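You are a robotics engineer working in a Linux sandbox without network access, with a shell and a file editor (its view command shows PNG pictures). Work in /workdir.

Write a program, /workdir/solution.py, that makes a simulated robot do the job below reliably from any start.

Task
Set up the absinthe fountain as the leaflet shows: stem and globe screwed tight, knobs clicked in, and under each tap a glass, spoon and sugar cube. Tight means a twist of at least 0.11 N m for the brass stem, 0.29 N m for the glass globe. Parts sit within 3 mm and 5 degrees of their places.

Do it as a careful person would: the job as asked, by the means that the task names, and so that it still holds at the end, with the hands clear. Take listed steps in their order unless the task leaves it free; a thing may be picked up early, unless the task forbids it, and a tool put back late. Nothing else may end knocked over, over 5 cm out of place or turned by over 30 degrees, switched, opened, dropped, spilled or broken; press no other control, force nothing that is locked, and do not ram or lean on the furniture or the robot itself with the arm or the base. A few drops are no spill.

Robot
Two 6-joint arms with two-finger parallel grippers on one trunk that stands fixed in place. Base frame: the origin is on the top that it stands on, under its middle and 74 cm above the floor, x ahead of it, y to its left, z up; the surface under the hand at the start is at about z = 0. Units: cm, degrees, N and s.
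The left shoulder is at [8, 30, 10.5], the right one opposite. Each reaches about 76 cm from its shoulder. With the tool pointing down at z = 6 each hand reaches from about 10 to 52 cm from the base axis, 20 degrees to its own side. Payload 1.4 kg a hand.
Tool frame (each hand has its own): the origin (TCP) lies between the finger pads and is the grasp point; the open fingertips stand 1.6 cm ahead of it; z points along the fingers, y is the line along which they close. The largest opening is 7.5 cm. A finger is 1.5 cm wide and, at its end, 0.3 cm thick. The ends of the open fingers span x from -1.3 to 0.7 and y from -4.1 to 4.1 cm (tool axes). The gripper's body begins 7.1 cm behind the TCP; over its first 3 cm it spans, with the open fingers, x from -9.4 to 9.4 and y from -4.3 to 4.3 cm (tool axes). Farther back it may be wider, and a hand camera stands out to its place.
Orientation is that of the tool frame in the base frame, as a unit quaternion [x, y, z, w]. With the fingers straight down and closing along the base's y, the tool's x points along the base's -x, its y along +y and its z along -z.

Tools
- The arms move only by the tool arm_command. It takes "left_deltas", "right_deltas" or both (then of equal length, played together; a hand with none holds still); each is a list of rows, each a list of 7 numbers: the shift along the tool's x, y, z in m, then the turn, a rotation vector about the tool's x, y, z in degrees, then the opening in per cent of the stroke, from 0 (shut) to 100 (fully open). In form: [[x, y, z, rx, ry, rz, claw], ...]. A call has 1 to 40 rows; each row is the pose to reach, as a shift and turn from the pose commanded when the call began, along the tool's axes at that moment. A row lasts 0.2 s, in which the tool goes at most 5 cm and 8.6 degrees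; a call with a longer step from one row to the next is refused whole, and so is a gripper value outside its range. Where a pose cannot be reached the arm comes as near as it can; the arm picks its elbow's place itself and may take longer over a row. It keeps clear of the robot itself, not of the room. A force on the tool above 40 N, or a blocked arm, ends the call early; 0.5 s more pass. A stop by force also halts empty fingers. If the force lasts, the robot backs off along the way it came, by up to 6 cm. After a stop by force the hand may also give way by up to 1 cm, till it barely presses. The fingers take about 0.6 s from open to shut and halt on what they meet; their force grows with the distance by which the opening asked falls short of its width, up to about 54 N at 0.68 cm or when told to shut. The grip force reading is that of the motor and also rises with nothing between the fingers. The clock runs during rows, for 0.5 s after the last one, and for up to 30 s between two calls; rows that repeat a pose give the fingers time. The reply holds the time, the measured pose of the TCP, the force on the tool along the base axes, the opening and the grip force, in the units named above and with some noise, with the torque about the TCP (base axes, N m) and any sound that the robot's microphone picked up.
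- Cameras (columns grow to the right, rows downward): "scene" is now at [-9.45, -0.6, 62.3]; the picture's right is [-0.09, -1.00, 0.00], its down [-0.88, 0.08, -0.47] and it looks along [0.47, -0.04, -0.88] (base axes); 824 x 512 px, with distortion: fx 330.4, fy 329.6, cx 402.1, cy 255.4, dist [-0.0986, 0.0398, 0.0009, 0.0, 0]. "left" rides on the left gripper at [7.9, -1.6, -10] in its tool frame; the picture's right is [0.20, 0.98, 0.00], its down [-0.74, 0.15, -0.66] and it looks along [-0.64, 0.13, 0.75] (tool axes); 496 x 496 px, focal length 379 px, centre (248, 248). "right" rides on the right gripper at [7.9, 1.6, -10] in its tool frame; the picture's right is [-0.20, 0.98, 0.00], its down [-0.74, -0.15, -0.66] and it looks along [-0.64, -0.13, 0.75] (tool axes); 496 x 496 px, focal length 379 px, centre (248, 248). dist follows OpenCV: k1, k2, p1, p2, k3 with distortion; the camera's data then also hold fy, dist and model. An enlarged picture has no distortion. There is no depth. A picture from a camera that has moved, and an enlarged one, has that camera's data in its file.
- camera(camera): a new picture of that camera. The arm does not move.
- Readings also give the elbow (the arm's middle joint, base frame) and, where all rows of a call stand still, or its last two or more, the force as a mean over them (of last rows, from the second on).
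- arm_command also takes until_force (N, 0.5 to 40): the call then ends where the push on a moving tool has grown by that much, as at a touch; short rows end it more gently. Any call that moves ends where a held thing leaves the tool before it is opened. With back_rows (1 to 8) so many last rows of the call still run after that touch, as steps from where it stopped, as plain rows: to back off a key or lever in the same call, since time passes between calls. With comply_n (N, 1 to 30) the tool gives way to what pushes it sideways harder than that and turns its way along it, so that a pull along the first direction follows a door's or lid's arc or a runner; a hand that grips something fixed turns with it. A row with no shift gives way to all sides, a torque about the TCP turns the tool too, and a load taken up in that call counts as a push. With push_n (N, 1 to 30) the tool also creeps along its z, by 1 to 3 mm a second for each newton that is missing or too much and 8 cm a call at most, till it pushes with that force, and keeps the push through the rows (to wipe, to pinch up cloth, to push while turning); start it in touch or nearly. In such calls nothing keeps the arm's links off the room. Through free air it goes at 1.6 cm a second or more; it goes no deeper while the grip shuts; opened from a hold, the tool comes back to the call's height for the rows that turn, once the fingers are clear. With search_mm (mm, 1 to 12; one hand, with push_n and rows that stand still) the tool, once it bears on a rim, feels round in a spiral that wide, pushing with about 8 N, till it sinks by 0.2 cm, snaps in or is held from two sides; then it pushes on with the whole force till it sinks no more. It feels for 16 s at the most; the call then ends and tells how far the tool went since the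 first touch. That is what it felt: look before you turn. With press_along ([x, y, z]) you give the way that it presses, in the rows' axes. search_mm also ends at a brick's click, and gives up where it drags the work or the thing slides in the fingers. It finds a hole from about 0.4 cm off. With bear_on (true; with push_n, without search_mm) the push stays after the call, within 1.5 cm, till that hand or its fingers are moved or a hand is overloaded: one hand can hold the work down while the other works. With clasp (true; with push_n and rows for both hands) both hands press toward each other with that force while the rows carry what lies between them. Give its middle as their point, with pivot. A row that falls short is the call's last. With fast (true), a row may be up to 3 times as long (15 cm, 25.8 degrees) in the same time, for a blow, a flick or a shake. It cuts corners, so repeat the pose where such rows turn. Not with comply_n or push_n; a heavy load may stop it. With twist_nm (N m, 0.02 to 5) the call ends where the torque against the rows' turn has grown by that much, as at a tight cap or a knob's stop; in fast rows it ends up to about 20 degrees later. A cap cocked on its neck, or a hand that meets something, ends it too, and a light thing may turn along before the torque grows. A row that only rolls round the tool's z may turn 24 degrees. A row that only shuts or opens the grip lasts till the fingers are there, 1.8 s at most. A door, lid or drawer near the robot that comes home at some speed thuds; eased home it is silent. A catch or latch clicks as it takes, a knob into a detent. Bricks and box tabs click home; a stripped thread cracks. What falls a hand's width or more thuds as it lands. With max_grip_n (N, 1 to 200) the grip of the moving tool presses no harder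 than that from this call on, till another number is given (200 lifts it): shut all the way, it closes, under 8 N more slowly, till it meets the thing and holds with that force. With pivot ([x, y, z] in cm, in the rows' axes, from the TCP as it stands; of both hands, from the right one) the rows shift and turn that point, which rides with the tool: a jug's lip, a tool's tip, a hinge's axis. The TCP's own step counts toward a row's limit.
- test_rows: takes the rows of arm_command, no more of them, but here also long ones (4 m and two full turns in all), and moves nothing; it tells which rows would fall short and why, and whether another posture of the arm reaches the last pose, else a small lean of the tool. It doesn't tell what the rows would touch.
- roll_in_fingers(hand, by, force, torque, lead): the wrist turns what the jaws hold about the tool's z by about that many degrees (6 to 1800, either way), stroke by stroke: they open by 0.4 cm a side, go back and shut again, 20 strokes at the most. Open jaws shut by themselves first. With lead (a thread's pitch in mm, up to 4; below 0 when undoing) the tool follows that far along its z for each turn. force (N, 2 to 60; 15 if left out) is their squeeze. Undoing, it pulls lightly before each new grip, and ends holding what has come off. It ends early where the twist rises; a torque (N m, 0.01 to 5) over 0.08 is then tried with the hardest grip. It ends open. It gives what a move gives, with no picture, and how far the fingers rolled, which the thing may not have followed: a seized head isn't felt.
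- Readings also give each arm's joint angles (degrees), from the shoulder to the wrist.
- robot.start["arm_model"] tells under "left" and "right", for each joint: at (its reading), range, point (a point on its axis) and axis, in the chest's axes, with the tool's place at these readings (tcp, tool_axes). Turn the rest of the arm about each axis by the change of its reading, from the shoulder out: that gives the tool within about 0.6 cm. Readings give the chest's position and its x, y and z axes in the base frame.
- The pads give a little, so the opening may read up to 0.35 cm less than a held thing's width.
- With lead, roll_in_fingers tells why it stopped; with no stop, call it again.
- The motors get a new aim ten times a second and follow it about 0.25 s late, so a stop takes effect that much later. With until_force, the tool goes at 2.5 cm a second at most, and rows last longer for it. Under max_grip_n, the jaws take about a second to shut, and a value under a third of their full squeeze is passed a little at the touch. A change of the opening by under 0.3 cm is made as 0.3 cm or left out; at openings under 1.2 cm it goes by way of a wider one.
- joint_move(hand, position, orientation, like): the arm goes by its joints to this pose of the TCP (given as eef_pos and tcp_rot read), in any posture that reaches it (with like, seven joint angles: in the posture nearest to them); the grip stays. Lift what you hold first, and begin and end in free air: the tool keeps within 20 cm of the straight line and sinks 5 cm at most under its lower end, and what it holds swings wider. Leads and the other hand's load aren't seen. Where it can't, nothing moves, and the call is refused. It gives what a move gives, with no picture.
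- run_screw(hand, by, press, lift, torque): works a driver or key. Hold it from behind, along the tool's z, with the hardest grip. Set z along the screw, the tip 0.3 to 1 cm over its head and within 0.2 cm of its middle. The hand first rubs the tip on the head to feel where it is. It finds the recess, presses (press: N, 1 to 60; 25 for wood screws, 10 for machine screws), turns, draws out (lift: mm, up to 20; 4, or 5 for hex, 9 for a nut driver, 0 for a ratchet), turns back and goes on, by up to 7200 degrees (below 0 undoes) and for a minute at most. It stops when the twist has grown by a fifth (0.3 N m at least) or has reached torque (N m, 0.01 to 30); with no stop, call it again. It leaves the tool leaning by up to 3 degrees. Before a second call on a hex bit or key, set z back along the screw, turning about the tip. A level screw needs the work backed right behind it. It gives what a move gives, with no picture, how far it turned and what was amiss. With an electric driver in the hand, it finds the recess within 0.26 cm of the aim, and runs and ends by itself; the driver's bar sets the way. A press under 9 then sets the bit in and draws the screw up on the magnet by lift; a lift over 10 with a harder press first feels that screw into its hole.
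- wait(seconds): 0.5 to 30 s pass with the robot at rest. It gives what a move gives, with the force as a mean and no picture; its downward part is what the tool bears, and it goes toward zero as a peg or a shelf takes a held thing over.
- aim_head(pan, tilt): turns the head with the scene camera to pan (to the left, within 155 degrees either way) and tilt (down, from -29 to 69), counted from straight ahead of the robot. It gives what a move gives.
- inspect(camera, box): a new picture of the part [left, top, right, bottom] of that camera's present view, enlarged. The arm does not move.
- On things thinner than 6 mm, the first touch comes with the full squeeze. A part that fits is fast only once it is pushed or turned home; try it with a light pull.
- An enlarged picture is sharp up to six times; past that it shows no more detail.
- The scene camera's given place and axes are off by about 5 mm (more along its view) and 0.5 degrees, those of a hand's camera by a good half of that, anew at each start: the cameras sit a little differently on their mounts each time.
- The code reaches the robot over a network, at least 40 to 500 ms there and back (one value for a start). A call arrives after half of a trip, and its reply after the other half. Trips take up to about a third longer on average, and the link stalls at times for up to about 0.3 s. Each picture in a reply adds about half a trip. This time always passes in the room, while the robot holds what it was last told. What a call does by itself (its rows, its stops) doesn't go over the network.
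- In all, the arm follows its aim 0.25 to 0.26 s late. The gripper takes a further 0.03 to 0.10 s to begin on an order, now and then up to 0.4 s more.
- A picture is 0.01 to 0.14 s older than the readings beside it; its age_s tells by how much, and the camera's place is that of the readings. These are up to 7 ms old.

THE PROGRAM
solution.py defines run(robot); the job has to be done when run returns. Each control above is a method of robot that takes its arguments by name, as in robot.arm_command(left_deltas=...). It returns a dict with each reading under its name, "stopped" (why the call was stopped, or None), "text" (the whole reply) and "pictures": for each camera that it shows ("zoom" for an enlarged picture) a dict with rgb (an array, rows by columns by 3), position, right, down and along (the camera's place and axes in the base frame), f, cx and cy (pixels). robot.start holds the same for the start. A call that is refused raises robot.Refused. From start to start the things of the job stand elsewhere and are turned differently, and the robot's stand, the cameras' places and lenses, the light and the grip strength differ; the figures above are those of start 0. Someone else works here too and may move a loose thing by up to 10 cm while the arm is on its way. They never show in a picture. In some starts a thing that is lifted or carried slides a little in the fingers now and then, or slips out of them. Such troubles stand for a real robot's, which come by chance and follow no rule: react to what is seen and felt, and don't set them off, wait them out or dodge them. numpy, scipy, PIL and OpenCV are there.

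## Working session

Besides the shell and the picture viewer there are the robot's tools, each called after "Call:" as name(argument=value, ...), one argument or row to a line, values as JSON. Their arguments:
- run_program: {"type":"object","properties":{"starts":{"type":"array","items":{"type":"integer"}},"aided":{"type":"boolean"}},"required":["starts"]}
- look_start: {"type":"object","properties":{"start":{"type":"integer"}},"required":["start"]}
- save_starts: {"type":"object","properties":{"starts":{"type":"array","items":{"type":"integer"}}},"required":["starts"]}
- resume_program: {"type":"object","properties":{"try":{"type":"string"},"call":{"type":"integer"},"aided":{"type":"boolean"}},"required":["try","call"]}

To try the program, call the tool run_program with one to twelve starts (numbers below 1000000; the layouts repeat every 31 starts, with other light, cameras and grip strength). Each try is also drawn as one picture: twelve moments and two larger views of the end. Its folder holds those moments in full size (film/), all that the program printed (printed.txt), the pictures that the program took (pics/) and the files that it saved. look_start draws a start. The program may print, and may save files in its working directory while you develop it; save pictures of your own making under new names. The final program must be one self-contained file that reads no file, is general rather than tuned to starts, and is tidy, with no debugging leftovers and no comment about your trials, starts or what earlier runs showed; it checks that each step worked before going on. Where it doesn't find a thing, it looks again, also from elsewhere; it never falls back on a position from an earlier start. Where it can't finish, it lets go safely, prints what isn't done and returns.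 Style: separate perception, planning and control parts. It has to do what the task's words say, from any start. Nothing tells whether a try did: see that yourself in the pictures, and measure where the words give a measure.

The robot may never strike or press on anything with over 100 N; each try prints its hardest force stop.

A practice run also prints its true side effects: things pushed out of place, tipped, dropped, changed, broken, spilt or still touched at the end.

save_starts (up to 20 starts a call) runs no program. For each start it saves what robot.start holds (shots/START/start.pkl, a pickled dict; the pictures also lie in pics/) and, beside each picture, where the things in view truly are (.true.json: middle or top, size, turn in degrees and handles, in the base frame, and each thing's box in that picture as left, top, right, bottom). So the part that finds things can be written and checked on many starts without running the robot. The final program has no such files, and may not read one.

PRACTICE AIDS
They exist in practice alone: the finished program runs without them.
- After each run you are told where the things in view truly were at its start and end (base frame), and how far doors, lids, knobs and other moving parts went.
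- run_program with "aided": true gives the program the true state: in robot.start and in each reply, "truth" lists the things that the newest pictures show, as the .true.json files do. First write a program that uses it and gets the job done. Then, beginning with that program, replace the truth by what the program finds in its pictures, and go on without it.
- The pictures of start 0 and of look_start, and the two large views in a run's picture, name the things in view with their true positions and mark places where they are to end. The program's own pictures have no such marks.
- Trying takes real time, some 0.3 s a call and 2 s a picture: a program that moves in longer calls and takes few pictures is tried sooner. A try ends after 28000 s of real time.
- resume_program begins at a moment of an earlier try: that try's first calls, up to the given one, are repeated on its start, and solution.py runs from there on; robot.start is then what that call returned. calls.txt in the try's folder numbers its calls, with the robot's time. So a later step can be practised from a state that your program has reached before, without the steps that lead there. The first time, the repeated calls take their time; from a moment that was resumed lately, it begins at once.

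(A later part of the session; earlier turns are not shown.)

```bash
cd /workdir; cat src/48_places.py; cat src/60_job.py
```

```text
# ------------------------------------------------------------------------------------------------
# Planning: the leaflet's places, and which part goes to which
# ------------------------------------------------------------------------------------------------

RIM = SLAB_TOP + GLASS_HEIGHT
HUB_SEAT = BOSS_TOP + STEM_COLLAR
GLOBE_SEAT = HUB_SEAT + HUB_HEIGHT

SCREWED = {"stem": 0.3, "globe": 0.55}   # twists to be read at the wrist in N m, with room for its friction

# How a part in its place may be off: along and about its own axes.
ON_PIN, ON_LEVEL = (0.02, 0.02, 0.25, 0.15, 0.15, 0.01), (0.25, 0.25, 0.02, 0.2, 0.2, 4)
FREEDOM = {"stem": ON_PIN, "glass": ON_LEVEL, "spoon": ON_LEVEL, "cube": ON_LEVEL, "knob": ON_PIN, "globe": ON_PIN,
           "crossarm": (0.02, 0.02, 0.2, 0.3, 0.3, 3), "lid": (0.15, 0.15, 0.15, 3, 3, 0.01)}


class Place:
    """A part's pose in the base's frame, the place that it rests on, and the thing that is in it.

    The part is lowered from `lift` above its goal, which lies `proud` above the pose.
    """

    def __init__(self, kind, x, z, lift, under=None, proud=0.0):
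        self.kind, self.pose, self.lift, self.under, self.proud = kind, shift(x, 0, z), lift, under, proud
        self.thing, self.done = None, False

    def carrier(self, base):
        """The thing that the part is measured from, and its pose in that thing's frame."""
        if self.kind in ("knob", "lid") and self.under.thing:
            return self.under.thing, inverse(self.under.pose) @ self.pose
        return base, self.pose

    def drift(self, base):
        """For a spoon or a cube: how far the part under it stands from its own place, discounted for noise."""
        if self.kind not in ("spoon", "cube") or not self.under.thing:
            return np.zeros(3)
        return (inverse(base.pose) @ self.under.thing.pose - self.under.pose)[:3, 3] * [0.7, 0.7, 0]

    def leans(self):
        """The lid may come in aslant: a hand hardly points down so high up."""
        return np.array([0, 6, 12] if self.kind == "lid" else [0])[:, None]

    def raised(self, pose):
        """The poses in which the part may be let go over a pose."""
        heights = self.proud + SHAPES[self.kind].bounds[1, 0] * np.sin(np.radians(self.leans()))
        return pose @ shift(0, 0, heights) @ TURNS[self.kind] @ rot_y(-self.leans())

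    def goal(self, base):
        """The part goes halfway with the drift."""
        carrier, pose = self.carrier(base)
        return Goal(self.raised(shift(*self.drift(base) / 2) @ pose), carrier, self.lift,
                    np.repeat(0.4 * self.leans(), len(TURNS[self.kind])))

    def seat(self, thing, base, height=0.0):
        """Says that a thing is in this place, or so much above it."""
        carrier, pose = self.carrier(base)
        self.thing, thing.frame.parent = thing, carrier.frame
        thing.frame.reset(shift(0, 0, height) @ pose, FREEDOM[self.kind])

    def error(self, base):
        """How far the part is from its place, with the drift or without, in cm and degrees."""
        carrier, pose = self.carrier(base)
        return max(misfit(self.kind, self.thing.pose, carrier.pose @ shift(*drift) @ pose)
                   for drift in (np.zeros(3), self.drift(base)))

    def is_right(self, base, places):
        """Stricter while a part is easy to get at. The crossarm is swung straight once its knobs are in."""
        distance, angle = self.error(base)
        later = [place for place in places[places.index(self):] if place.thing and place.kind != self.kind]
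        limit = (4.5, 4.5, 0.9, 1.5, 2.0)[sum(place.done for place in later)] if self.kind == "crossarm" else 3.5
        return distance < (0.25 if later or self.kind in SCREWED else 0.2) and angle < limit


def leaflet_places():
    """The places in the order of the leaflet's steps."""
    stem = Place("stem", 0, BOSS_TOP, 2.3, proud=0.35)
    glasses = [Place("glass", x, SLAB_TOP, 2) for x in (-RING_X, RING_X)]
    spoons = [Place("spoon", glass.pose[0, 3], RIM, 1.5, glass) for glass in glasses]
    cubes = [Place("cube", spoon.pose[0, 3], RIM + SPOON_THICKNESS, 1.5, spoon) for spoon in spoons]
    crossarm = Place("crossarm", 0, HUB_SEAT, 5.3, stem)
    knobs = [Place("knob", x, HUB_SEAT + SOCKET_TOP - KNOB_PIN, 2.6, crossarm) for x in (-SOCKET_X, SOCKET_X)]
    globe = Place("globe", 0, GLOBE_SEAT, 2, crossarm, proud=0.3)
    lid = Place("lid", 0, GLOBE_SEAT + GLOBE_HEIGHT - LID_PLUG, 2, globe)
    return [stem, *glasses, *spoons, *cubes, crossarm, *knobs, globe, lid]


Rehearsal = collections.namedtuple("Rehearsal", "cost thing place stuck after")


def rehearse(planner, base, things, places):
    """Tries in the mind each order in which like things may go to their places, and returns the best.

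    It tells which thing goes first and where, which get stuck, and how the table is afterward.
    """
    for by_stops in (False, True):
        options = []
        for ordered, filled in itertools.product(*map(itertools.permutations, (things, places))):
            cost, stuck, ahead = 0, [], planner
            for thing, place in zip(ordered, filled):
                route = ahead.route(thing, place.goal(base), by_stops)
                cost += route.cost if route else 60 + 10 * (thing is ordered[0])
                stuck += [] if route else [(thing, place, ahead)]
                ahead = ahead.imagine([thing], [Thing(thing.kind, Frame(base.pose @ place.pose))])
            options.append(Rehearsal(cost, ordered[0], filled[0], stuck, ahead))
        best = min(options, key=lambda option: option.cost)
        if not best.stuck:
            break
    return best


def foresee(planner, base, things, places):
    """Rehearses the rest of the job with wide margins: what it costs, and which things get stuck."""
    planner, cost, stuck = planner.imagine(caution=1), 0, []
    for kind, group in itertools.groupby(places, lambda place: place.kind):
        like = [thing for thing in things if thing.kind == kind]
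        if like:
            step = rehearse(planner, base, like, list(group))
            planner, cost, stuck = step.after, cost + step.cost, stuck + step.stuck
    return cost, stuck


def workable(planner, pose, places):
    """Whether hands could bring parts to the free places with the base at this pose and nothing else about."""
    base = Thing("base", Frame(pose))
    planner = planner.imagine(planner.things, [base])
    for place in places:
        grip, goal = GRIPS[place.kind][0], Goal(pose @ place.raised(place.pose), None, place.lift)
        costs = (planner.goal_costs(planner.space(arm), grip, goal, grip.poses[:, 0]) for arm in planner.arms)
        if not (place.thing or place.kind == "spoon" or any(np.isfinite(each).any() for each in costs)):
            return False
        planner = planner.imagine(added=[Thing(place.kind, Frame(pose @ place.pose))])
    return True


def way_into_reach(planner, base, stem, places):
    """The shortest drag of the base that makes its places workable: a hold on the stem and a shift, or None."""
    others = [thing for thing in planner.things if not thing.frame.rides_on(base.frame)]
    others += [POLE] + [arm.guard for arm in planner.arms]
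    grasps = DRAG.poses.reshape(-1, 4, 4)
    for distance, way in itertools.product((3, 4.5, 7, 10), rot_z(range(0, 360, 30))[:, :3, 0]):
        steps = shift(*np.outer(way, np.linspace(0, distance, 5)[1:]))
        swept = apply(steps @ base.pose, base.shape.skin)
        if (distances(others, swept, np.zeros(swept.shape[1]), -FAR).min() > 1
                and workable(planner.imagine(caution=1), steps[-1] @ base.pose, places)):
            costs = np.array([pose_costs(planner.space(arm, stem), DRAG, stem.pose @ grasps, 0.4)
                              + pose_costs(planner.space(arm, base), DRAG, steps[-1] @ stem.pose @ grasps, 0.4)
                              for arm in planner.arms])
            arm, grasp = np.unravel_index(costs.argmin(), costs.shape)
            if np.isfinite(costs.min()):
                return Hold(planner.arms[arm], DRAG, grasps[grasp]), steps[-1]
    return None


def hemmed_in(planner, base, things, places):
    """The things that the half-built fountain will put out of reach, each with better spots for it.

    The spoons' handles may point to either side; while none is laid, the better side is taken.
    """
    spoons = [place for place in places if place.kind == "spoon"]
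    options = []
    for _ in range(2 if len(spoons) == 2 else 1):
        for place in spoons if len(spoons) == 2 else ():
            place.pose = place.pose @ rot_z(180)
        options.append((*foresee(planner, base, things, places), [place.pose for place in spoons]))
    _, stuck, poses = min(options, key=lambda option: option[0])
    for place, pose in zip(spoons, poses):
        place.pose = pose
    for thing, place, ahead in stuck:
        spots = ahead.staging(thing, place.goal(base), planner) if thing.kind != "spoon" else []
        if len(spots):
            yield thing, Goal(spots[:, None] @ TURNS[thing.kind])


# ------------------------------------------------------------------------------------------------
# The job
# ------------------------------------------------------------------------------------------------

PATIENCE = 16   # setbacks at one place before giving up; half as many once its part is in it
STAGINGS = 4    # rounds of moving parts to where they can be reached


class Job:
    """Follows the leaflet, checks each step, and goes back to whatever is not right."""

    def __init__(self, robot):
        self.rig = Rig(robot)
        self.scout = Scout(self.rig)
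        self.base, self.things = self.scout.base, self.scout.things
        self.planner = Planner(self.rig.arms, self.things, self.rig.head_pose[:3, 3])
        self.hands = Hands(self.rig, self.planner, self.scout)
        self.places, self.last_seen = leaflet_places(), {}
        self.stagings, self.snaps_before = STAGINGS, {}

    def run(self):
        """A part that is in its place but cannot be put quite right does not hold up the later steps."""
        setbacks, misfits = collections.Counter(), collections.Counter()
        while True:
            place = next((place for place in self.places
                          if not place.done and not (place.thing and misfits[place] >= PATIENCE / 2)), None)
            if setbacks[place] >= PATIENCE:
                break
            try:
                self.find_all(place)
                if place:
                    self.fill(place)
                elif self.finish():
                    break
            except Setback as setback:
                print(f"Setback: {setback}")
                setbacks[place] += 1
                misfits[place] += bool(place and place.thing)
                self.recover(setback, setbacks[place] % 2 == 0)
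        self.wind_up()

    # Finding

    def find_all(self, place):
        """Makes sure that the parts are known, at least those for this place."""
        if self.base not in self.things:
            self.scout.find_base()
            for sight in self.scout.survey():
                self.scout.gather(sight, LEAST)
            self.last_seen = dict.fromkeys(self.scout.missing(), self.base.position)
            if not self.last_seen:
                self.planner.mark_out()
        self.follow_base()
        if any(arm.held for arm in self.rig.arms):
            return
        if self.last_seen or (place and place.kind in self.scout.missing()):
            self.look_again()
        if place and not place.thing and not self.loose(place.kind):
            raise Setback(f"no {place.kind} was found")

    def clear_view(self):
        for arm in self.rig.arms:
            self.hands.rise(arm, 8 * (norm(arm.q - PARKED) > 8))
            self.hands.park(arm)

    def follow_base(self):
        """Finds the base again if it is lost."""
        if "base" in self.last_seen:
            if not self.scout.follow_base(14):
                self.clear_view()
                if not self.scout.follow_base(30):
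                    raise Setback("the base was not found")
            del self.last_seen["base"]

    def look_again(self):
        """Looks for missing parts near where they were, and then farther afield.

        A tall one may stand close by a hand, so the hands are first taken away.
        """
        scout, places = self.scout, self.last_seen
        tall = any(kind in TALL for kind in scout.missing())
        if not tall:
            self.search_near(places)
        if scout.missing():
            self.clear_view()
            self.planner.fences += [STANDING] * tall
            self.search_near(places)
            self.search_afield(list(places.values()))
        self.planner.mark_out()
        self.last_seen = {}
        scout.fruitless = scout.fruitless + 1 if scout.missing() else 0
        if scout.fruitless:
            scout.phantoms.clear()
        self.hands.vouched = {thing for kind, spot in places.items() for thing in scout.all(kind)
                              if norm(thing.middle - spot) < 0.8}

    def search_near(self, places):
        for kind, spot in places.items():
            if kind in self.scout.missing():
                self.rig.face(spot)
                self.search(self.scout.head_sight(self.rig.pan), around(spot, 15))

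    def search_afield(self, spots):
        """Looks all round with the head, then from above with the hands, beginning at some spots."""
        scout, hands = self.scout, self.hands
        for sight in scout.survey() if scout.missing() else ():
            self.search(sight, REACH)
        spots = [spot * [1, 1, 0] for spot in spots]
        spots += list(scout.blind_spots(spots[0] if spots else self.base.position)[:14])
        for spot in itertools.takewhile(lambda _: scout.missing(), spots):
            arm, postures = self.planner.vantage(spot)
            for posture in far_apart(postures, scout.fruitless % 4 + 1)[-1:]:
                hands.bring_out(arm)
                hands.travel(arm, posture, opening=OPENING)
                self.search(scout.hand_sight(arm), around(spot, 22))

    def search(self, sight, area):
        """Takes in the missing parts that a sight shows, lying any way, if a close look bears them out."""
        scout, known = self.scout, list(self.things)
        scout.gather(sight, scout.missing(), area, True)
        for thing in [thing for thing in self.things if thing not in known and thing.kind in PARTS]:
            if self.hands.measure(thing) < 0.4 - 0.05 * scout.fruitless:
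                scout.strike_off(thing)

    def loose(self, kind):
        return [thing for thing in self.scout.all(kind) if all(place.thing is not thing for place in self.places)]

    def guides(self, place):
        """What the cameras go by near a place: the base, the stem and what the part rests on."""
        near = dict.fromkeys([self.places[0], place.under])
        return [self.base] + [other.thing for other in near if other and other is not place and other.thing]

    # The steps

    def fill(self, place):
        """Does what is still to do at a place, or at a like one that is better done first."""
        arm = None
        if place.thing is None:
            free = [other for other in self.places if other.kind == place.kind and other.thing is None]
            held = [arm.held for arm in self.rig.arms if arm.held]
            if held and held[0].kind != place.kind:
                return self.put_aside(held[0])
            if not held and self.move_base():
                return
            if self.stagings and not held:
                self.stage()
            _, thing, place, *_ = rehearse(self.planner, self.base, held or self.loose(place.kind), free)
            self.snaps_before[place] = self.rig.snaps
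            arm = self.insert(thing, place)
        elif place.kind not in (*SCREWED, "knob"):
            arm = self.adjust(place)
        if place.kind in SCREWED:
            arm = self.hands.screw(place.thing, SCREWED[place.kind], self.guides(place))
            place.seat(place.thing, self.base)
        elif place.kind == "knob":
            if self.rig.snaps == self.snaps_before[place]:
                arm = self.hands.click(place.thing, self.guides(place))
            if self.rig.snaps == self.snaps_before[place]:
                raise Setback("the knob has not clicked")
            place.seat(place.thing, self.base)
        place.done = True
        for each in self.rig.arms:
            each.snags, each.mishaps = [], []
        self.review(arm)
        if place.done and FREEDOM[place.kind] is ON_LEVEL:   # the head measures these best, with the arm away
            self.hands.park(arm)
            self.review()
        if not place.done:
            raise Setback(f"the {place.kind} is not quite in its place")

    def move_base(self):
        """Whether the base had been put where the arms cannot finish, and was dragged from there by the stem."""
        planner, stem = self.planner, self.places[0]
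        if not stem.done or workable(planner.imagine(caution=-0.5), self.base.pose, self.places):
            return False
        way = way_into_reach(planner, self.base, stem.thing, self.places)
        if way:
            stem.done = False
            self.hands.drag(stem.thing, *way)
            self.forget(self.base)
        return bool(way)

    def stage(self):
        """Moves the parts that would be out of reach when their turn comes."""
        while self.stagings:
            self.stagings -= 1
            free = [place for place in self.places if place.thing is None]
            things = [thing for kind in PARTS for thing in self.loose(kind)]
            moves = 0
            for thing, spots in hemmed_in(self.planner, self.base, things, free):
                if self.planner.route(thing, spots):
                    self.hands.set_down(*self.hands.bring(thing, spots))
                    moves += 1
            self.stagings *= moves > 0

    def insert(self, thing, place):
        """Brings a part to its place and leaves it there, not yet turned or pushed home."""
        hands, guides = self.hands, self.guides(place)
        arm, goal = hands.bring(thing, place.goal(self.base))
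        if place.kind in SCREWED:
            hands.line_up(arm, goal, 1.15, guides)
            hands.feel_in(arm, goal, 0.75, 0.22)
        elif place.kind == "crossarm":
            hands.line_up(arm, goal, 4.5, guides)
            hands.lower(arm, goal, 3.3)
            hands.feel_in(arm, goal, 3.0, 0.15)
        elif place.kind == "knob":
            hands.pin_in(arm, goal, guides)
        else:
            hands.line_up(arm, goal, 1.1 if place.kind == "lid" else 0.7, guides)
            hands.lower(arm, goal, 0.03 if place.kind == "glass" else 0.1)
        try:
            hands.let_go(arm)
        finally:
            if not arm.held:
                place.seat(thing, self.base, 0.15 * (place.kind in (*SCREWED, "knob")))
        return arm

    def adjust(self, place):
        """Puts right a part that is nearly in its place. Swinging the crossarm may loosen the globe."""
        hands, thing, guides = self.hands, place.thing, self.guides(place)
        knobs = [other.thing for other in self.places if other.kind == "knob" and other.done]
        if place.kind == "crossarm" and knobs:
            for other in self.places:
                other.done &= other.kind != "globe"
            return hands.swing(thing, knobs, guides + [thing])
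        hold, goal = hands.hold_on([thing])[1], place.goal(self.base)
        try:
            hands.take(thing, hold, 0.6, guides)
            goal = goal.only(np.argmin([gap(thing.pose, pose)[1] for pose in goal.poses]))
            hands.set_down(hold.arm, goal, guides, 0.1)
        finally:
            if hold.arm.held:
                place.thing = None
            elif thing.frame.parent is None:
                place.seat(thing, self.base)
        return hold.arm

    def put_aside(self, thing):
        stops = self.planner.stops(thing, Goal(thing.pose))[0][:100]
        self.hands.set_down(*self.hands.bring(thing, Goal(stops[:, None] @ TURNS[thing.kind])))

    # Checking

    def review(self, arm=None):
        """Measures the base and the parts on it anew, and notes which are not in their places."""
        rig, base = self.rig, self.base
        filled = [place for place in self.places if place.thing]
        parts = [place.thing for place in filled]
        rig.face(base.position)
        frame = rig.head_frame()
        views = [rig.head_view(frame, np.vstack([thing.corners() for thing in [base] + parts]))]
        views += [rig.hand_view(arm)] if arm else []
        if Trace(views[0], base, self.things).visible > 0.45:
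            stand(base, base.pose, 0.3, 2)
        for place in filled:
            place.thing.frame.reset(spread=scatter(FREEDOM[place.kind]) / 6)
        self.hands.look(arm or rig.arms[0], [base] + parts, views)
        self.scout.fix_base()
        self.hands.confirm(base, views)
        doubtful = []
        for place in filled:
            frame = place.thing.frame
            before = frame.pose, frame.covariance
            borne, seen = revise(views, place.thing, self.things, scatter(FREEDOM[place.kind]))
            if (borne < 0.35 and seen > 0.6) or not place.is_right(base, self.places):
                doubtful.append(place)
                frame.reset(*before)
        for place in doubtful:
            self.examine(place)

    def examine(self, place):
        """Settles by a close look whether a part is in its place."""
        thing, spread = place.thing, scatter(FREEDOM[place.kind])
        others = [self.base] + [other.thing for other in self.places if other.thing and other is not place]
        views = self.hands.close_views(thing, others)
        thing.frame.reset(spread=spread / 3)
        Fit([(view, part) for part in others + [thing] for view in views], self.things)
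        borne, seen = revise(views, thing, self.things, spread)
        if borne < 0.3 and seen > 0.6:
            self.forget(thing)
        place.done = place.done and place.is_right(self.base, self.places)

    def finish(self):
        """Whether a last look, with the hands out of the way, finds nothing new to put right."""
        done = [place for place in self.places if place.done]
        for arm in self.rig.arms:
            self.hands.park(arm)
        self.review()
        return all(place.done for place in done)

    # Setbacks

    def recover(self, setback, afresh):
        """Gets the hands clear after a setback, forgets what is not where it was, and looks for harm done.

        To begin afresh, what is held is put down.
        """
        hands, lost = self.hands, setback.thing if isinstance(setback, Lost) else None
        doubtful = [place for place in self.places if lost and place.thing is lost]
        jolted = self.scout.fruitless or any(arm.snags or arm.held for arm in self.rig.arms)
        try:
            for arm in self.rig.arms:
                arm.mishaps.append(arm.q)
                if arm.held and (arm.held is lost or arm.width < arm.grip.width / 2):
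                    lost, arm.held = arm.held, None
                    doubtful = [place for place in self.places if place.thing is None and place.kind == lost.kind
                                and norm(self.base.pose @ place.pose[:, 3] - lost.pose[:, 3]) < 1.5]
                    for place in doubtful:
                        place.seat(lost, self.base)
            if lost in self.things and not doubtful:
                self.forget(lost)
            for arm in self.rig.arms:
                self.rig.relax(arm)
                if arm.engaged and not arm.held:
                    hands.let_go(arm)
                elif arm.held or (arm.snags and norm(arm.q - PARKED) > 8):
                    hands.rise(arm, 3)
            self.follow_base()
            for arm in self.rig.arms:
                if arm.held:
                    hands.look_in_hand(arm)
                    if afresh or doubtful:
                        self.put_aside(arm.held)
            for place in doubtful:
                self.examine(place)
            if jolted and self.base in self.things and not any(arm.held for arm in self.rig.arms):
                self.review()
        except Setback as further:
            print(f"Setback: {further}")

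    def forget(self, thing):
        self.stagings = STAGINGS
        self.last_seen[thing.kind] = thing.middle
        if thing is not self.base:
            self.scout.strike_off(thing)
        for place in self.places:
            if place.thing is thing:
                place.thing, place.done = None, False

    def wind_up(self):
        """Lets go safely, takes the hands away and says what is not done."""
        for arm in self.rig.arms:
            with contextlib.suppress(Setback):
                if arm.held:
                    self.put_aside(arm.held)
            with contextlib.suppress(Setback):
                if arm.held:
                    self.hands.abandon(arm)
                elif arm.engaged:
                    self.hands.let_go(arm)
            with contextlib.suppress(Setback):
                self.hands.park(arm)
        undone = [place.kind for place in self.places if not place.done]
        print("Not done: " + ", ".join(undone) if undone else "The fountain is set up.")


def run(robot):
    job = Job(robot)
    job.rig.park_both()
    job.run()
```

```bash
cd /workdir; cat lg.sh; grep -n "Setback" runs/071_start148/log.txt; cat runs/071_start148/printed.txt | tail -20; W=220 ./lg.sh 071_start148 835 880
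```

```text
#!/bin/bash
# lg.sh run from to [pattern to drop]
awk -v a=$2 -v b=$3 '{ if (match($0,/^\[[0-9]+\]/)) n=substr($0,2,RLENGTH-2)+0; if (n>=a && n<=b) print }' runs/$1/log.txt | grep -v -E "${4:-cand|agree}" | cut -c1-${W:-200}
[1042]   -> False [0.16 0.59] None
cube@1042 [1074] examine crossarm
[1080]   -> False [0.1  1.09] None
[1080] examine globe
[1086]   -> False [0.15 0.64] None
[1088] examine spoon
[1094]   -> True [0.17 0.12] None
[1094] examine crossarm
[1101]   -> False [0.12 1.3 ] None
spoon@1101 crossarm@1139 [1164] examine spoon
[1171]   -> True [0.15 0.23] None
[1171] examine cube
[1178]   -> True [0.19 0.42] None
[1178] examine globe
[1184]   -> True [0.12 0.17] None
globe@1184 lid@1240 [1242] examine globe
[1248]   -> True [0.21 0.58] None
The fountain is set up.

END calls 1249 real 2487s cpu 544s sim 2353.8
[836]    width 5.04
[840]    width 5.04
[841] stopped: stopped in row 3 (right hand): the torque grew by the amount asked; the commanded pose is now the measured one
[844]    width 5.02
[844] tighten globe[31.7 21.9 25.5] right tilt 80 at [-0.3 -0.1 10.6]  0.55
[845]       ease F [-5.2, -5.4, 0.0] M [0.18, -0.03, -0.1] tcp [32.06 21.85 30.55] yaw -159.7
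[846]       ease F [-2.4, -2.5, 1.4] M [0.13, -0.29, -0.1] tcp [32.16 21.8  30.56] yaw -159.8
[847]       ease F [-2.6, -2.0, 3.4] M [0.1, -0.11, 0.07] tcp [32.18 21.79 30.53] yaw -160.0
[848]       ease F [-2.1, -1.8, 4.3] M [0.21, -0.14, 0.11] tcp [32.19 21.81 30.55] yaw -160.1
[849]       ease F [0.9, 1.0, 5.9] M [0.05, -0.12, 0.13] tcp [32.21 21.79 30.55] yaw -160.4
[850]       ease F [1.2, 0.6, 6.0] M [0.05, -0.08, 0.15] tcp [32.21 21.78 30.55] yaw -160.6
[851]       ease F [-2.5, -1.0, 3.9] M [0.18, -0.23, 0.17] tcp [32.24 21.82 30.54] yaw -161.0
[852]       ease F [-0.7, 0.0, 4.7] M [0.16, -0.28, 0.15] tcp [32.25 21.81 30.54] yaw -161.2
[853]       ease F [-0.6, 0.3, 6.5] M [0.16, -0.2, 0.14] tcp [32.26 21.81 30.54] yaw -162.0
[854]       ease F [-5.7, -4.6, 1.8] M [0.17, -0.3, 0.11] tcp [32.29 21.78 30.5 ] yaw -163.0
[855]       ease F [-1.2, 0.2, 5.6] M [0.19, -0.23, 0.22] tcp [32.28 21.78 30.52] yaw -164.4
[856]       ease F [-1.5, -0.4, 6.1] M [0.17, -0.25, 0.24] tcp [32.3  21.77 30.51] yaw -165.9
[857]       ease F [-1.4, 0.7, 6.9] M [0.1, -0.24, 0.25] tcp [32.32 21.75 30.5 ] yaw -167.5
[858]       ease F [-1.4, -0.1, 6.9] M [0.14, -0.25, 0.27] tcp [32.35 21.77 30.49] yaw -169.5
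[859]       ease F [-2.7, 0.9, 6.4] M [0.11, -0.26, 0.27] tcp [32.37 21.76 30.49] yaw -171.7
[860]       ease F [-2.0, 1.7, 6.2] M [0.05, -0.2, 0.38] tcp [32.38 21.74 30.5 ] yaw -174.1
[861]       ease F [-0.5, 1.0, 4.8] M [0.18, -0.28, 0.53] tcp [32.37 21.73 30.55] yaw -176.4
[862]       ease F [-2.1, -0.1, 6.5] M [0.06, -0.19, 0.46] tcp [32.4  21.72 30.49] yaw -178.9
[863]       ease F [-2.6, 1.0, 7.1] M [0.09, -0.14, 0.54] tcp [32.44 21.69 30.48] yaw 178.5
[864]       ease F [-4.9, -1.3, 4.2] M [0.17, -0.23, 0.66] tcp [32.46 21.69 30.47] yaw 175.8
[865] stopped: stopped in row 4 (right hand): the arm was blocked; the commanded pose is now the measured one
[865]   ^ at fill>screw>tighten>ease>_rows>rows
[865] SETBACK the right arm met something
[865] let_go right
[868]    fit 1.5s base 0.79 mv 0.07,0.4; stem 0.65 mv 0.08,0.4; glass 0.68 mv 0.11,0.4; glass 0.59 mv 0.15,0.4; spoon 0.73 mv 0.16,0.4; spoon 0.74 mv 0.07,0.4; cube 0.60 mv 0.19,0.6; cube 0.59 mv 0.06,0.4; crossarm 0.72 
[868]     revise stem 0.68 seen 0.65 MOVED 0.00,0.0 
[868]     revise glass 0.69 seen 0.79 MOVED 0.01,0.1 
[868]     revise glass 0.62 seen 0.83 MOVED 0.01,0.1 
[868]     revise spoon 0.72 seen 0.83 MOVED 0.01,0.0 
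[868]     revise spoon 0.73 seen 0.78 MOVED 0.00,0.0 
[868]     revise cube 0.58 seen 1.00 MOVED 0.01,0.0 
[868]     revise cube 0.60 seen 1.00 MOVED 0.00,0.0 
[868]     revise crossarm 0.72 seen 0.68 MOVED 0.02,0.1 
[868]     revise knob 0.71 seen 0.84 MOVED 0.03,0.1 
[868]     revise knob 0.66 seen 0.83 MOVED 0.02,0.1 
[868]     revise globe 0.67 seen 0.86 MOVED 0.01,0.0 
[868] examine glass
[868] close_views glass[32.1 12.1  7.2] 
[868] park right
[871]    fit 0.9s base 0.79 mv 0.01,0.2; stem 0.76 mv 0.03,0.2; glass 0.75 mv 0.04,0.2; spoon 0.66 mv 0.06,0.2; spoon 0.71 mv 0.05,0.2; cube 0.55 mv 0.06,0.4; cube 0.65 mv 0.05,0.2; crossarm 0.72 mv 0.09,0.3; knob 0.75 m
[874]    fit 1.0s base 0.75 mv 0.01,0.1; stem 0.76 mv 0.01,0.0; glass 0.59 mv 0.01,0.1; spoon 0.61 mv 0.04,0.0; spoon 0.45 mv 0.02,0.1; cube 0.62 mv 0.04,0.3; cube 0.63 mv 0.03,0.1; crossarm 0.73 mv 0.02,0.1; knob 0.77 m
[875]    fit 1.2s base 0.73/0.73 mv 0.01,0.0; stem 0.81/0.80 mv 0.02,0.1; glass 0.00/0.64 mv 0.02,0.0; spoon 0.68/0.67 mv 0.02,0.1; spoon 0.00/0.00 mv 0.01,0.0; cube 0.62/0.68 mv 0.03,0.9; cube 0.00/0.00 mv 0.01,0.0; cro
[875]     revise glass 0.72 seen 1.70 MOVED 0.01,0.1 
[875]   -> True [0.18 0.34] None
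[875] examine spoon
[875] close_views spoon[29.3 12.  12.3] 
[875] park right
[877]    fit 0.9s base 0.83 mv 0.01,0.1; stem 0.67 mv 0.01,0.1; glass 0.63 mv 0.02,0.1; glass 0.65 mv 0.02,0.1; spoon 0.00 mv 0.01,0.1; cube 0.50 mv 0.02,0.4; cube 0.00 mv 0.01,0.1; crossarm 0.74 mv 0.02,0.1; knob 0.76 m
[880]    fit 1.0s base 0.83 mv 0.00,0.1; stem 0.74 mv 0.01,0.1; glass 0.76 mv 0.01,0.1; glass 0.74 mv 0.01,0.1; spoon 0.71 mv 0.02,0.1; cube 0.47 mv 0.02,0.3; cube 0.57 mv 0.01,0.1; crossarm 0.65 mv 0.02,0.1; knob 0.74 m
```

```bash
cd /workdir; cat src/55_hands.py
```

```text
# ------------------------------------------------------------------------------------------------
# Control: looking, taking, carrying and letting go
# ------------------------------------------------------------------------------------------------

FINGER_PLAY = 0.09   # both fingers together may stand this far to one side


def slip(arm, down, across, turn):
    """Covariance of the held thing's pose if it may have slid between the pads, down and across, and turned."""
    up, skew = arm.present()[2, :3], turn * (0.04 if arm.grip.flat else 0.3)
    pads = inverse(arm.held.frame.pose) @ rot_y(math.degrees(math.atan2(up[0], up[2])))
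    return scatter((across, FINGER_PLAY, down, skew, turn, skew), pads)


def far_apart(postures, count):
    """Some of the postures: a middling one, then each as far from those before as can be."""
    chosen = []
    for _ in range(min(count, len(postures))):
        apart = [norm(postures - q) for q in chosen] or [-norm(postures - postures.mean(0))]
        chosen.append(postures[np.min(apart, 0).argmax()])
    return chosen


class Hands:
    """Moves things about, steered by the cameras."""

    def __init__(self, rig, planner, scout):
        self.rig, self.planner, self.scout = rig, planner, scout
        self.things, self.base = scout.things, scout.base
        self.calibrated, self.vouched = set(), set()   # arms; things that were found again in the same place

    # Looking

    def views(self, arm, points):
        """New views of some points: the head's, enlarged round them, and the hand's."""
        rig = self.rig
        rig.face(points.mean(0))
        views = [rig.head_view(rig.head_frame(), points), rig.hand_view(arm)]
        return [view for view in views if view]

    def look(self, arm, wanted, views):
        """Fits the wanted things, and with them the hand's true pose, to the views."""
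        arm.loosen()
        arm.lens.reset(spread=(0.02, 0.05))
        fit = best_fit(views, wanted, self.things)
        arm.learn()
        arm.lens.reset(arm.lens.expected)
        for frame in fit.frames:
            if any(thing.frame.rides_on(frame) for thing in wanted) and frame is not arm.frame:
                frame.reset(spread=frame.posterior + 0.002 * frame.covariance)
        return fit

    def calibrate(self, arm):
        """Finds the hand camera's place from the fingers, and the arm's errors from views of a landmark."""
        landmark, q = self.planner.landmark(arm)
        if landmark.frame.parent is None and landmark is not self.base:
            stand(landmark, landmark.pose, 0.3, 3)
        fingers, misses = [], 0
        for posture in far_apart(q, 5):
            self.travel(arm, posture, opening=OPENING)
            arm.lens.reset(arm.lens.pose, (0.3, 0.25))
            view = self.rig.hand_view(arm)
            view.blockers = [arm.palm]
            if Fit([(view, arm.fingers())]).traces:
                fingers.append(to_twist(inverse(arm.mount) @ arm.lens.pose))
            arm.lens.reset(arm.mount @ from_twist(np.median(fingers or [np.zeros(6)], 0)))
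            view.blockers += [arm.fingers()] + self.rig.other(arm).body()
            fit = self.look(arm, [landmark], [view] if landmark is self.base else self.views(arm, landmark.corners()))
            misses += not fit.traces
            if misses == 2:
                raise Lost(landmark)
        self.calibrated.add(arm)

    def look_in_hand(self, arm, guides=(), points=None):
        """Finds how the held thing sits in the fingers, among the things that guide it.

        The hand's view alone first tells whether it has slid; for the clear globe one view is too little.
        """
        thing, frame = arm.held, arm.held.frame
        if arm.width < arm.grip.width / 2:
            raise Lost(thing)
        views = self.views(arm, thing.corners() if points is None else points)
        settling, sliding = slip(arm, 0.08, 0.04, 1.2), slip(arm, 0.3, 0.15, 5)
        frame.reset(arm.seat[0], arm.seat[1] + settling)
        if thing.kind != "globe" and (Fit([(views[-1], thing)], self.things).support(thing) < 0.55
                                      or gap(frame.pose, arm.seat[0])[0] > 0.3):
            fitted = frame.pose
            revise(views[-1:], thing, self.things, sliding)
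            if frame.pose is not fitted or gap(frame.pose, arm.seat[0])[0] > 0.3:
                arm.seat = frame.pose, sliding / 2
        frame.reset(arm.seat[0], arm.seat[1] + settling)
        self.look(arm, [*guides, thing], views)
        for guide in guides:
            self.confirm(guide, views, 0.4 if guide is self.base else 0.25)
        fitted = frame.pose
        borne, seen = revise(views, thing, self.things, sliding)
        if frame.pose is not fitted or not guides:
            arm.seat = frame.pose, frame.covariance
        if borne < 0.3 and seen > 1:
            raise Setback(f"the {thing.kind} is not seen in the hand")

    def measure(self, thing):
        """Measures a thing on the table from two sides. Returns how well the hand's views bear it out."""
        arm, postures = self.planner.vantage(thing.middle, thing)
        self.bring_out(arm)
        stand(thing, thing.pose, 2, 8)
        by_head, by_hand = [], []
        for posture in far_apart(postures[:15], 2):
            self.travel(arm, posture, opening=OPENING)
            *by_head, view = self.views(arm, thing.corners())
            self.look(arm, [thing], by_head + [view])
            by_hand.append(view.detach())
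        if thing.kind == "globe":
            turn_over(by_hand + by_head, thing, self.things)
        revise(by_hand + by_head, thing, self.things, askew(thing))
        borne, seen = agreement(by_hand, thing, self.things)
        return borne if seen > 0.3 else 1

    def close_views(self, thing, guides):
        """Enlarged views of a part on the fountain from two sides, by a hand's camera."""
        arm, postures = self.planner.vantage(thing.middle, thing)
        self.bring_out(arm)
        views = []
        for posture in far_apart(postures, 2):
            self.travel(arm, posture, opening=OPENING)
            self.look(arm, guides, [self.rig.hand_view(arm)])
            views += [view.detach() for view in [self.rig.hand_view(arm, thing.corners(), 4)] if view]
        return views

    def footing(self, pose):
        """The base as a guide, for a pose over it."""
        return [self.base] if self.base.holds(pose[:3, 3] * [1, 1, 0] + UP) else []

    def confirm(self, thing, views, least=0.4):
        """Makes sure that views which take in a thing show it where it is thought to be."""
        borne, seen = agreement(views, thing, self.things)
        if seen > 0.25 and borne < least:
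            raise Lost(thing)

    # Moving

    def travel(self, arm, goal, level=False, opening=None, pace=1.0):
        """Goes to a posture by a clear way; `level` keeps the held thing upright where it can."""
        load = upright = None
        widths = np.linspace(arm.width, arm.width if opening is None else opening, 3)
        if arm.held:
            load = apply(arm.held.frame.pose, arm.held.shape.skin)
            upright = arm.held.frame.pose[:3, 2] if level else None
        search = functools.partial(self.planner.space(arm, arm.held, False).path, arm.q, goal, widths, load)
        legs = search(upright) or (search() if level else None)
        if legs is None:
            arm.snags.append(goal)
            raise Setback(f"the {arm.name} arm has no clear way")
        self.rig.follow(arm, legs, pace, 3, opening)

    def park(self, arm):
        if norm(arm.q - PARKED) > 8:
            self.travel(arm, PARKED)

    def bring_out(self, arm):
        """Makes an arm ready to work."""
        self.park(self.rig.other(arm))
        if arm not in self.calibrated:
            self.calibrate(arm)

    def rise(self, arm, height):
        """Lifts the hand straight up by this much, or as far as that leads into the clear."""
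        q = arm.solve(shift(0, 0, np.arange(0, height + 0.1, 0.5)) @ arm.present())
        load = arm.held and apply(arm.held.frame.pose, arm.held.shape.skin)
        gaps = self.planner.space(arm, arm.held, False).clearance(q, arm.width, load)
        free = np.append(gaps >= min(gaps[0] - 0.3, 1), False).argmin()
        if free > 1 and arm.room(q[1]) > 0:
            self.rig.follow(arm, [q[:free]], 0.3)

    def reach(self, thing, hold, guides=()):
        """Brings the open fingers round a thing."""
        arm, grip, grasp = hold
        self.travel(arm, arm.solve(thing.pose @ grasp @ shift(0, 0, -grip.back)), opening=grip.opening)
        arm.grip = grip
        views = self.views(arm, thing.corners())
        if guides:
            self.look(arm, [*guides, thing], views)
            self.confirm(self.base, views)
            self.confirm(thing, views, 0.3)
        else:
            stand(thing, thing.pose, 0.4, 5)
            if self.look(arm, [thing], views).support(thing) < 0.5 and thing not in self.vouched:
                raise Lost(thing)
            self.vouched.discard(thing)
        self.rig.glide(arm, thing.pose @ grasp @ shift(0, 0, -grip.back / 2))
        arm.engaged = True
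        self.rig.glide(arm, thing.pose @ grasp, 0.25, 0.1)
        if grip.press:
            self.rig.glide(arm, thing.pose @ grasp @ shift(0, 0, grip.press), 0.15)

    def shut_on(self, thing, hold):
        arm, grip, _ = hold
        self.rig.grip(arm, 0, grip.force)
        if not -0.6 < arm.width - grip.width < 0.42:
            raise Lost(thing)

    def take(self, thing, hold, lift=LIFT + 0.4, guides=()):
        """Takes a thing and lifts it."""
        arm = hold.arm
        self.reach(thing, hold, guides)
        self.shut_on(thing, hold)
        arm.held, arm.source = thing, thing.pose
        skew = 0 if hold.grip.flat else 1
        miss = to_twist(inverse(arm.present()) @ thing.pose @ hold.grasp) * [1, 0, 1, skew, 1, skew]
        thing.frame.parent = arm.frame
        thing.frame.reset(from_twist(miss) @ inverse(hold.grip.unturned(hold.grasp)))
        arm.seat = thing.frame.pose, slip(arm, 0.13, 0.13, 1.5 if thing.kind == "globe" else 3)
        self.rig.glide(arm, shift(0, 0, lift) @ arm.present(), within=0.4)
        self.look_in_hand(arm)

    def carry(self, arm, goal):
        """Carries the held thing to above the handiest of a goal's poses, and returns that one."""
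        thing = arm.held
        grasp = inverse(thing.frame.pose)
        costs = self.planner.goal_costs(self.planner.space(arm, thing), arm.grip, goal, grasp[None], True)[0]
        if np.isinf(costs).all():
            raise Setback(f"the {thing.kind} cannot be put in place as it is held")
        goal = goal.only(costs.argmin())
        level = thing.kind in ("glass", "globe") and lean(thing.pose) < 20
        self.travel(arm, arm.solve(shift(0, 0, goal.lift) @ goal.pose @ grasp), level, pace=0.7)
        return goal

    def line_up(self, arm, goal, height, guides, within=0.08):
        """Brings the held thing to this height straight above its goal, as the cameras show it."""
        thing = arm.held
        for attempt in range(8):
            points = np.vstack([thing.corners(), apply(goal.pose, thing.shape.corners)])
            self.look_in_hand(arm, guides, points)
            aim = shift(0, 0, height) @ goal.pose
            miss = norm((thing.position - aim[:3, 3]) * [1, 1, 0.3])
            if miss < within * (1 + attempt / 5) and gap(thing.pose, aim)[1] < 1.2 + attempt / 8:
                return
            self.rig.glide(arm, aim @ inverse(thing.frame.pose), 0.25, 0.06)
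        raise Setback(f"the {thing.kind} could not be lined up")

    def lower(self, arm, goal, height):
        self.rig.glide(arm, shift(0, 0, height) @ goal.pose @ inverse(arm.held.frame.pose), 0.15, 0.08)

    def height_over(self, arm, goal):
        return arm.held.position[2] - goal.pose[2, 3]

    def feel_in(self, arm, goal, rim, enough):
        """Lowers the held thing into a close fit, circling under a light push wherever it catches.

        Its height is known to a millimetre or two, so less depth will do once it sinks no more.
        """
        seat = goal.pose @ inverse(arm.held.frame.pose)
        self.rig.glide(arm, shift(0, 0, rim - 0.15) @ seat, 0.15)
        angles, radius, lead = np.linspace(0, 4 * np.pi, 17)[1:], 0.1, 0
        while radius < 0.6:
            before = self.height_over(arm, goal)
            if before < enough + radius / 3:
                return self.rig.relax(arm)
            radii = radius * np.minimum(np.minimum(angles, angles[-1] - angles) / 2, 1)
            heights = np.maximum(before - lead * angles / angles[-1], 0)
            postures = arm.solve(shift(radii * np.cos(angles), radii * np.sin(angles), heights) @ seat)
            self.rig.rows(arm, arm.pressing(postures, arm.held.position, 2), touching=True)
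            sunk = before - self.height_over(arm, goal)
            radius, lead = (0.06, min(2 * sunk, 0.6)) if sunk > 0.07 else (radius + 0.12, 0)
            if sunk > 0.07 and before - sunk < rim - 0.25:
                seat = shift(0, 0, sunk - before) @ arm.present()
        raise Setback(f"the {arm.held.kind} did not go in")

    def pin_in(self, arm, goal, guides):
        """Lowers a knob's pin into its socket.

        A camera judges depth least well, so where the pin lands on the rim it is tried nearer and farther.
        """
        for offset in (0, -0.22, 0.22, -0.4, 0.4):
            goal.base.frame.reset(spread=FREEDOM["crossarm"])
            self.line_up(arm, goal, 1.7, guides, 0.05)
            sight = unit((arm.held.position - arm.lens.world[:3, 3]) * [1, 1, 0])
            aim = Goal(shift(*offset * sight) @ goal.pose)
            for height in (1.7, 1.2, 0.7, 0.2)[offset == 0:]:
                self.lower(arm, aim, height)
            if self.height_over(arm, goal) < 0.45:
                return
            self.rig.glide(arm, shift(0, 0, 1.3) @ arm.present(), 0.25, 0.15)
        raise Setback("the knob did not go in")

    def let_go(self, arm, pose=None):
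        """Opens the fingers and draws the hand back. What it held is taken to rest at `pose`."""
        if arm.held:
            stand(arm.held, arm.held.pose if pose is None else pose, 0.25, 4)
        opening = min(OPENING, max(arm.grip.opening, arm.width + 0.8 * (arm.opening == 0)))
        self.rig.rows(arm, [self.rig.aim(arm)] * 3, np.linspace(arm.width, opening, 4)[1:])
        arm.held = None
        q = arm.solve(arm.present() @ shift(0, 0, -np.linspace(0, arm.grip.back + 0.3, 10)))
        self.rig.follow(arm, [q[:max(2, np.append(arm.room(q) > -1, False).argmin())]], 0.3)
        arm.engaged = False

    def abandon(self, arm):
        """Lowers the held thing onto whatever is under it, and lets go."""
        q = arm.solve(shift(0, 0, -np.arange(0, 40, 0.3)) @ arm.present())
        load = apply(arm.held.frame.pose, arm.held.shape.skin)
        free = np.append(self.planner.space(arm, arm.held, False).clearance(q, arm.width, load) > 0.1, False).argmin()
        if free > 1:
            self.rig.follow(arm, [q[:free]], 0.3)
        self.let_go(arm)

    def set_down(self, arm, goal, guides=(), height=0.03):
        """Lowers the held thing onto its goal and lets go."""
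        self.line_up(arm, goal, 0.7, guides, 0.08 if guides else 0.4)
        self.lower(arm, goal, height)
        self.let_go(arm, goal.pose)

    def bring(self, thing, goal):
        """Carries a thing to above its goal, setting it down and taking it anew where that is needed."""
        for _ in range(12):
            arm = next((arm for arm in self.rig.arms if arm.held is thing), None)
            if arm is None:
                self.scout.keep_watch()
            route = self.planner.route(thing, goal) or self.planner.imagine(caution=-1).route(thing, goal)
            if route is None:
                break
            if arm:
                where = self.carry(arm, route.first_stop)
                if route.first_stop is goal:
                    return arm, where
                self.set_down(arm, where, self.footing(where.pose))
                arm.mishaps.append(arm.q)
            else:
                ready = route.hold.arm in self.calibrated
                self.bring_out(route.hold.arm)
                if ready:
                    self.take(thing, route.hold, guides=self.footing(thing.pose))
        raise Setback(f"no way was found to bring the {thing.kind} to its place")

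    def hold_on(self, things):
        """The handiest hold on one of some things that stay about where they are, its arm made ready."""
        options = [(*self.planner.hold(thing, GRIPS[thing.kind][0]), thing) for thing in things]
        _, hold, thing = min(options, key=lambda option: option[0])
        if hold is None:
            raise Setback(f"the {thing.kind} cannot be reached")
        self.bring_out(hold.arm)
        return thing, hold

    def swing(self, crossarm, knobs, guides):
        """Takes the crossarm by a knob and swings it in line with the base."""
        knob, hold = self.hold_on(knobs)
        arm, base = hold.arm, self.base
        crossarm.frame.reset(spread=FREEDOM["crossarm"])
        self.reach(knob, hold, guides)
        self.rig.grip(arm, 0, 15)
        for _ in range(5):
            crossarm.frame.reset(spread=scatter((0.02, 0.02, 0.02, 0.1, 0.1, 1)))
            self.look(arm, guides, self.views(arm, crossarm.corners()))
            back = rot_z(-heading(crossarm.frame.pose[:3, 0]))
            if gap(back, np.eye(4))[1] < 0.4:
                break
            self.rig.glide(arm, base.pose @ back @ inverse(base.pose) @ arm.present(), 0.15, 0.05)
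            crossarm.frame.reset(back @ crossarm.frame.pose, FREEDOM["crossarm"])
        self.let_go(arm)
        return arm

    def drag(self, stem, hold, move):
        """Drags the base over the table by its stem, held low so that it does not tip."""
        rig, arm = self.rig, hold.arm
        self.bring_out(arm)
        self.reach(stem, hold, [self.base])
        self.shut_on(stem, hold)
        start = arm.present()
        target = move @ start
        for _ in range(12):
            if norm((target - arm.present())[:2, 3]) > 0.4:
                lag = arm.solve(target) - arm.q
                rig.ease(arm, rig.aim(arm) + lag * min(0.7, 2 / gap(arm.present(), target)[0]), 0.5)
        rig.relax(arm)
        stand(self.base, shift(*(arm.present() - start)[:2, 3], 0) @ self.base.pose, 0.01, 0.03)
        self.let_go(arm)

    def click(self, knob, guides):
        """Pushes a knob home, harder and harder till it snaps."""
        hold = self.planner.push(knob)
        if hold is None:
            raise Setback("the knob cannot be pushed")
        rig, arm, hover = self.rig, hold.arm, HOVER * (hold.grip is PUSH)
        self.bring_out(arm)
        self.reach(knob, hold, guides)
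        touch = shift(0, 0, -hover) @ knob.pose @ hold.grasp
        if hover:
            rig.glide(arm, touch, 0.15)
        else:
            self.shut_on(knob, hold)
        q, snaps = arm.solve(touch), rig.snaps
        for force in range(8, 37, 4):
            if rig.snaps == snaps:
                rig.ease(arm, arm.pressing(q, knob.position, force))
        rig.ease(arm, q)
        if hover:
            rig.glide(arm, shift(0, 0, 2 * hover) @ touch, 0.15)
        self.let_go(arm)
        return arm

    def screw(self, thing, torque, guides):
        """Turns a part down its thread stroke by stroke, till it holds against this torque."""
        hold, span = self.planner.stroke(thing)
        if hold is None:
            raise Setback(f"the {thing.kind} cannot be turned")
        rig, arm = self.rig, hold.arm
        self.bring_out(arm)
        self.reach(thing, hold, guides)
        stroke = arm.solve(thing.pose @ rot_z(-np.linspace(0, span, span // 5 + 1)) @ hold.grasp)
        seated = False
        for _ in range(5 * 360 // span):
            self.shut_on(thing, hold)
            if not seated:
                seated = rig.rows(arm, list(stroke[1:]), touching=True, twist_nm=0.08)["stopped"]
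            elif self.tighten(thing, hold, span, torque):
                self.let_go(arm)
                return arm
            else:
                seated = False
            back = stroke[norm(stroke - arm.q).argmin()::-1]
            rig.grip(arm, hold.grip.opening)
            rig.rows(arm, [*back, back[-1], back[-1]], touching=True)
        raise Setback(f"the {thing.kind} did not come tight")

    def tighten(self, thing, hold, span, torque):
        """Twists a gripped part harder and harder, without pushing it aside, till the wrist reads this torque."""
        arm, _, grasp = hold
        axis, readings = apply(thing.pose, grasp[2, 3] * UP), [0]
        for twist in np.arange(0.3, 3.5, 0.1):
            angle = -heading((inverse(thing.pose) @ arm.present() @ inverse(grasp))[:3, 0])
            q = arm.solve(thing.pose @ rot_z(-angle) @ grasp)
            if angle > span or min(readings[-2:]) >= torque:
                break
            readings.append(self.rig.ease(arm, arm.pressing(q, axis, 5, twist))[arm.name + "_torque"][2])
        self.rig.ease(arm, arm.pressing(q, axis, 0, 0.2))
        return min(readings[-2:]) >= torque
```

```bash
cd /workdir; W=160 ./lg.sh 071_start148 880 1250 'cand|agree|fit |revise|close_views|park|ease|look_in|line_up' | head -120; cat runs/071_start148/printed.txt | head -20
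```

```text
[881]   -> False [0.27 0.38] None
[881] examine crossarm
[888]   -> False [0.15 1.37] None
[888] examine globe
[894]   -> False [0.2  0.42] None
[894]
        REVIEW
        stem [ 0.07 -0.03 -0.01]0.3
        glass [ 0.02 -0.19  0.  ]0.3
        glass [ 0.03 -0.03  0.01]0.2
        spoon! [-0.05  0.11  0.07]0.2
        spoon [ 0.01 -0.03  0.04]0.4
        cube [ 0.05 -0.06  0.04]1.3
        cube [-0.03 -0.05  0.03]1.3
        crossarm! [ 0.09 -0.04  0.17]1.2
        knob [ 0.09 -0.2   0.21]0.0
        knob [0.12 0.11 0.19]0.1
        globe! [ 0.08 -0.02  0.18]0.4
[894] == PLACE spoon cpu 364
[894] take spoon[29.3 12.  12.3] right tilt 24 at [-0.  -7.2  0.8] 0.60 
[894] reach spoon[29.3 12.  12.3] right tilt 24 at [-0.  -7.2  0.8] 
[903]    width 0.96
[906] set_down right goal[31.8 12.  12.1]  0.10
[915] lower right goal[31.8 12.  12.1] 0.10
[920] let_go right 
[924] examine cube
[932]   -> False [0.3  0.35] None
[932] examine crossarm
[939]   -> False [0.1 1.1] None
[939] examine globe
[945]   -> False [0.15 0.5 ] None
[945]
        REVIEW
        stem [ 0.06 -0.04  0.03]0.3
        glass [ 0.03 -0.15  0.  ]0.3
        glass [-0.01 -0.04  0.01]0.2
        spoon [-0.06 -0.17  0.03]0.3
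        spoon [-0.05 -0.01  0.04]0.4
        cube! [ 0.   -0.3   0.05]0.5
        cube [-0.09 -0.04  0.03]1.6
        crossarm! [ 0.08 -0.03  0.12]1.1
        knob [ 0.07 -0.18  0.16]0.1
        knob [0.11 0.09 0.11]0.1
        globe! [ 0.1  -0.05  0.11]0.5
[947] examine spoon
[953]   -> True [0.25 0.32] None
[953] examine cube
[959]   -> False [0.35 0.72] None
[959] examine crossarm
[966]   -> False [0.11 1.17] None
[966]
        REVIEW
        stem [ 0.06 -0.04  0.05]0.2
        glass [ 0.01 -0.18  0.01]0.3
        glass [ 0.01 -0.02  0.01]0.2
        spoon [-0.08 -0.18  0.08]0.4
        spoon [-0.01 -0.02  0.03]0.5
        cube! [-0.01 -0.33  0.06]0.6
        cube [-0.07 -0.04  0.03]1.3
        crossarm! [ 0.07 -0.03  0.09]1.2
        knob [ 0.06 -0.2   0.11]0.1
        knob [0.1 0.1 0.1]0.1
        globe! [ 0.1  -0.05  0.11]0.5
[966] == PLACE cube cpu 394
[966] take cube[32.1 12.  13.2] right tilt 34 at [-0.6  0.   2. ] 0.60 
[966] reach cube[32.1 12.  13.2] right tilt 34 at [-0.6  0.   2. ] 
[974]    width 1.56
[977] set_down right goal[31.9 12.  12.4]  0.10
[992] lower right goal[31.9 12.1 12.4] 0.10
[997] let_go right 
[1001] examine spoon
[1008]   -> True [0.24 0.24] None
[1008] examine crossarm
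[1015]   -> False [0.09 1.14] None
[1015] examine globe
[1021]   -> False [0.14 0.55] None
[1021]
        REVIEW
        stem [ 0.05 -0.03  0.02]0.3
        glass [ 0.01 -0.14  0.01]0.3
        glass [ 0.01 -0.02  0.01]0.3
        spoon [ 0.03 -0.25  0.08]0.1
        spoon [-0.03  0.    0.03]0.4
        cube [ 0.08 -0.07  0.04]0.1
        cube [-0.08 -0.02  0.02]1.4
        crossarm! [ 0.06 -0.02  0.1 ]0.9
        knob [ 0.06 -0.17  0.13]0.1
        knob [0.1  0.08 0.1 ]0.1
        globe! [ 0.09 -0.07  0.07]0.6
[1023] examine spoon
[1029]   -> False [0.28 0.1 ] None
[1029] examine crossarm
[1036]   -> False [0.11 1.33] None
[1036] examine globe
[1042]   -> False [0.16 0.59] None
[1042]
        REVIEW
        stem [ 0.04 -0.03  0.04]0.2
        glass [ 0.01 -0.19  0.01]0.3
        glass [ 0.04 -0.03  0.01]0.3
        spoon! [ 0.03 -0.3   0.09]0.2
        spoon [ 0.   -0.    0.04]0.4
        cube [ 0.07 -0.12  0.05]0.2
        cube [-0.06 -0.03  0.03]1.5
        crossarm! [ 0.06 -0.03  0.13]1.0
        knob [ 0.06 -0.19  0.16]0.1
        knob [0.1  0.07 0.13]0.1
        globe! [ 0.09 -0.08  0.11]0.6
[1042] == PLACE spoon cpu 437
[1042] take spoon[29.7 12.1 12.3] right tilt 24 at [-0.  -7.2  0.8] 0.60 
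[1042] reach spoon[29.7 12.1 12.3] right tilt 24 at [-0.  -7.2  0.8] 
[1052]    width 0.96
[1055] set_down right goal[31.8 12.  12.2]  0.10
[1068] lower right goal[31.9 12.  12.2] 0.10
[1070] let_go right 
[1074] examine crossarm
[1080]   -> False [0.1  1.09] None
[1080] examine globe
[1086]   -> False [0.15 0.64] None
[1086]
stem@168 glass@220 glass@246 spoon@277 spoon@319 Setback: the cube is not where it was
[324]   ^ at fill>insert>bring>take>reach
[324] look again ['cube']
[353] still missing []
cube@382 [410] examine cube
[416]   -> False [0.23 1.35] None
Setback: the cube is not quite in its place
[416]   ^ at fill
[440] examine spoon
[446]   -> False [0.48 2.86] None
[446] examine cube
[452]   -> False [0.24 0.25] None
Setback: the cube is not quite in its place
[452]   ^ at fill
[482] examine cube
[488]   -> False [0.32 1.81] None
[490] examine cube
[496]   -> False [0.33 2.08] None
spoon@496 [520] examine cube
[526]   -> True [0.16 1.32] None
```

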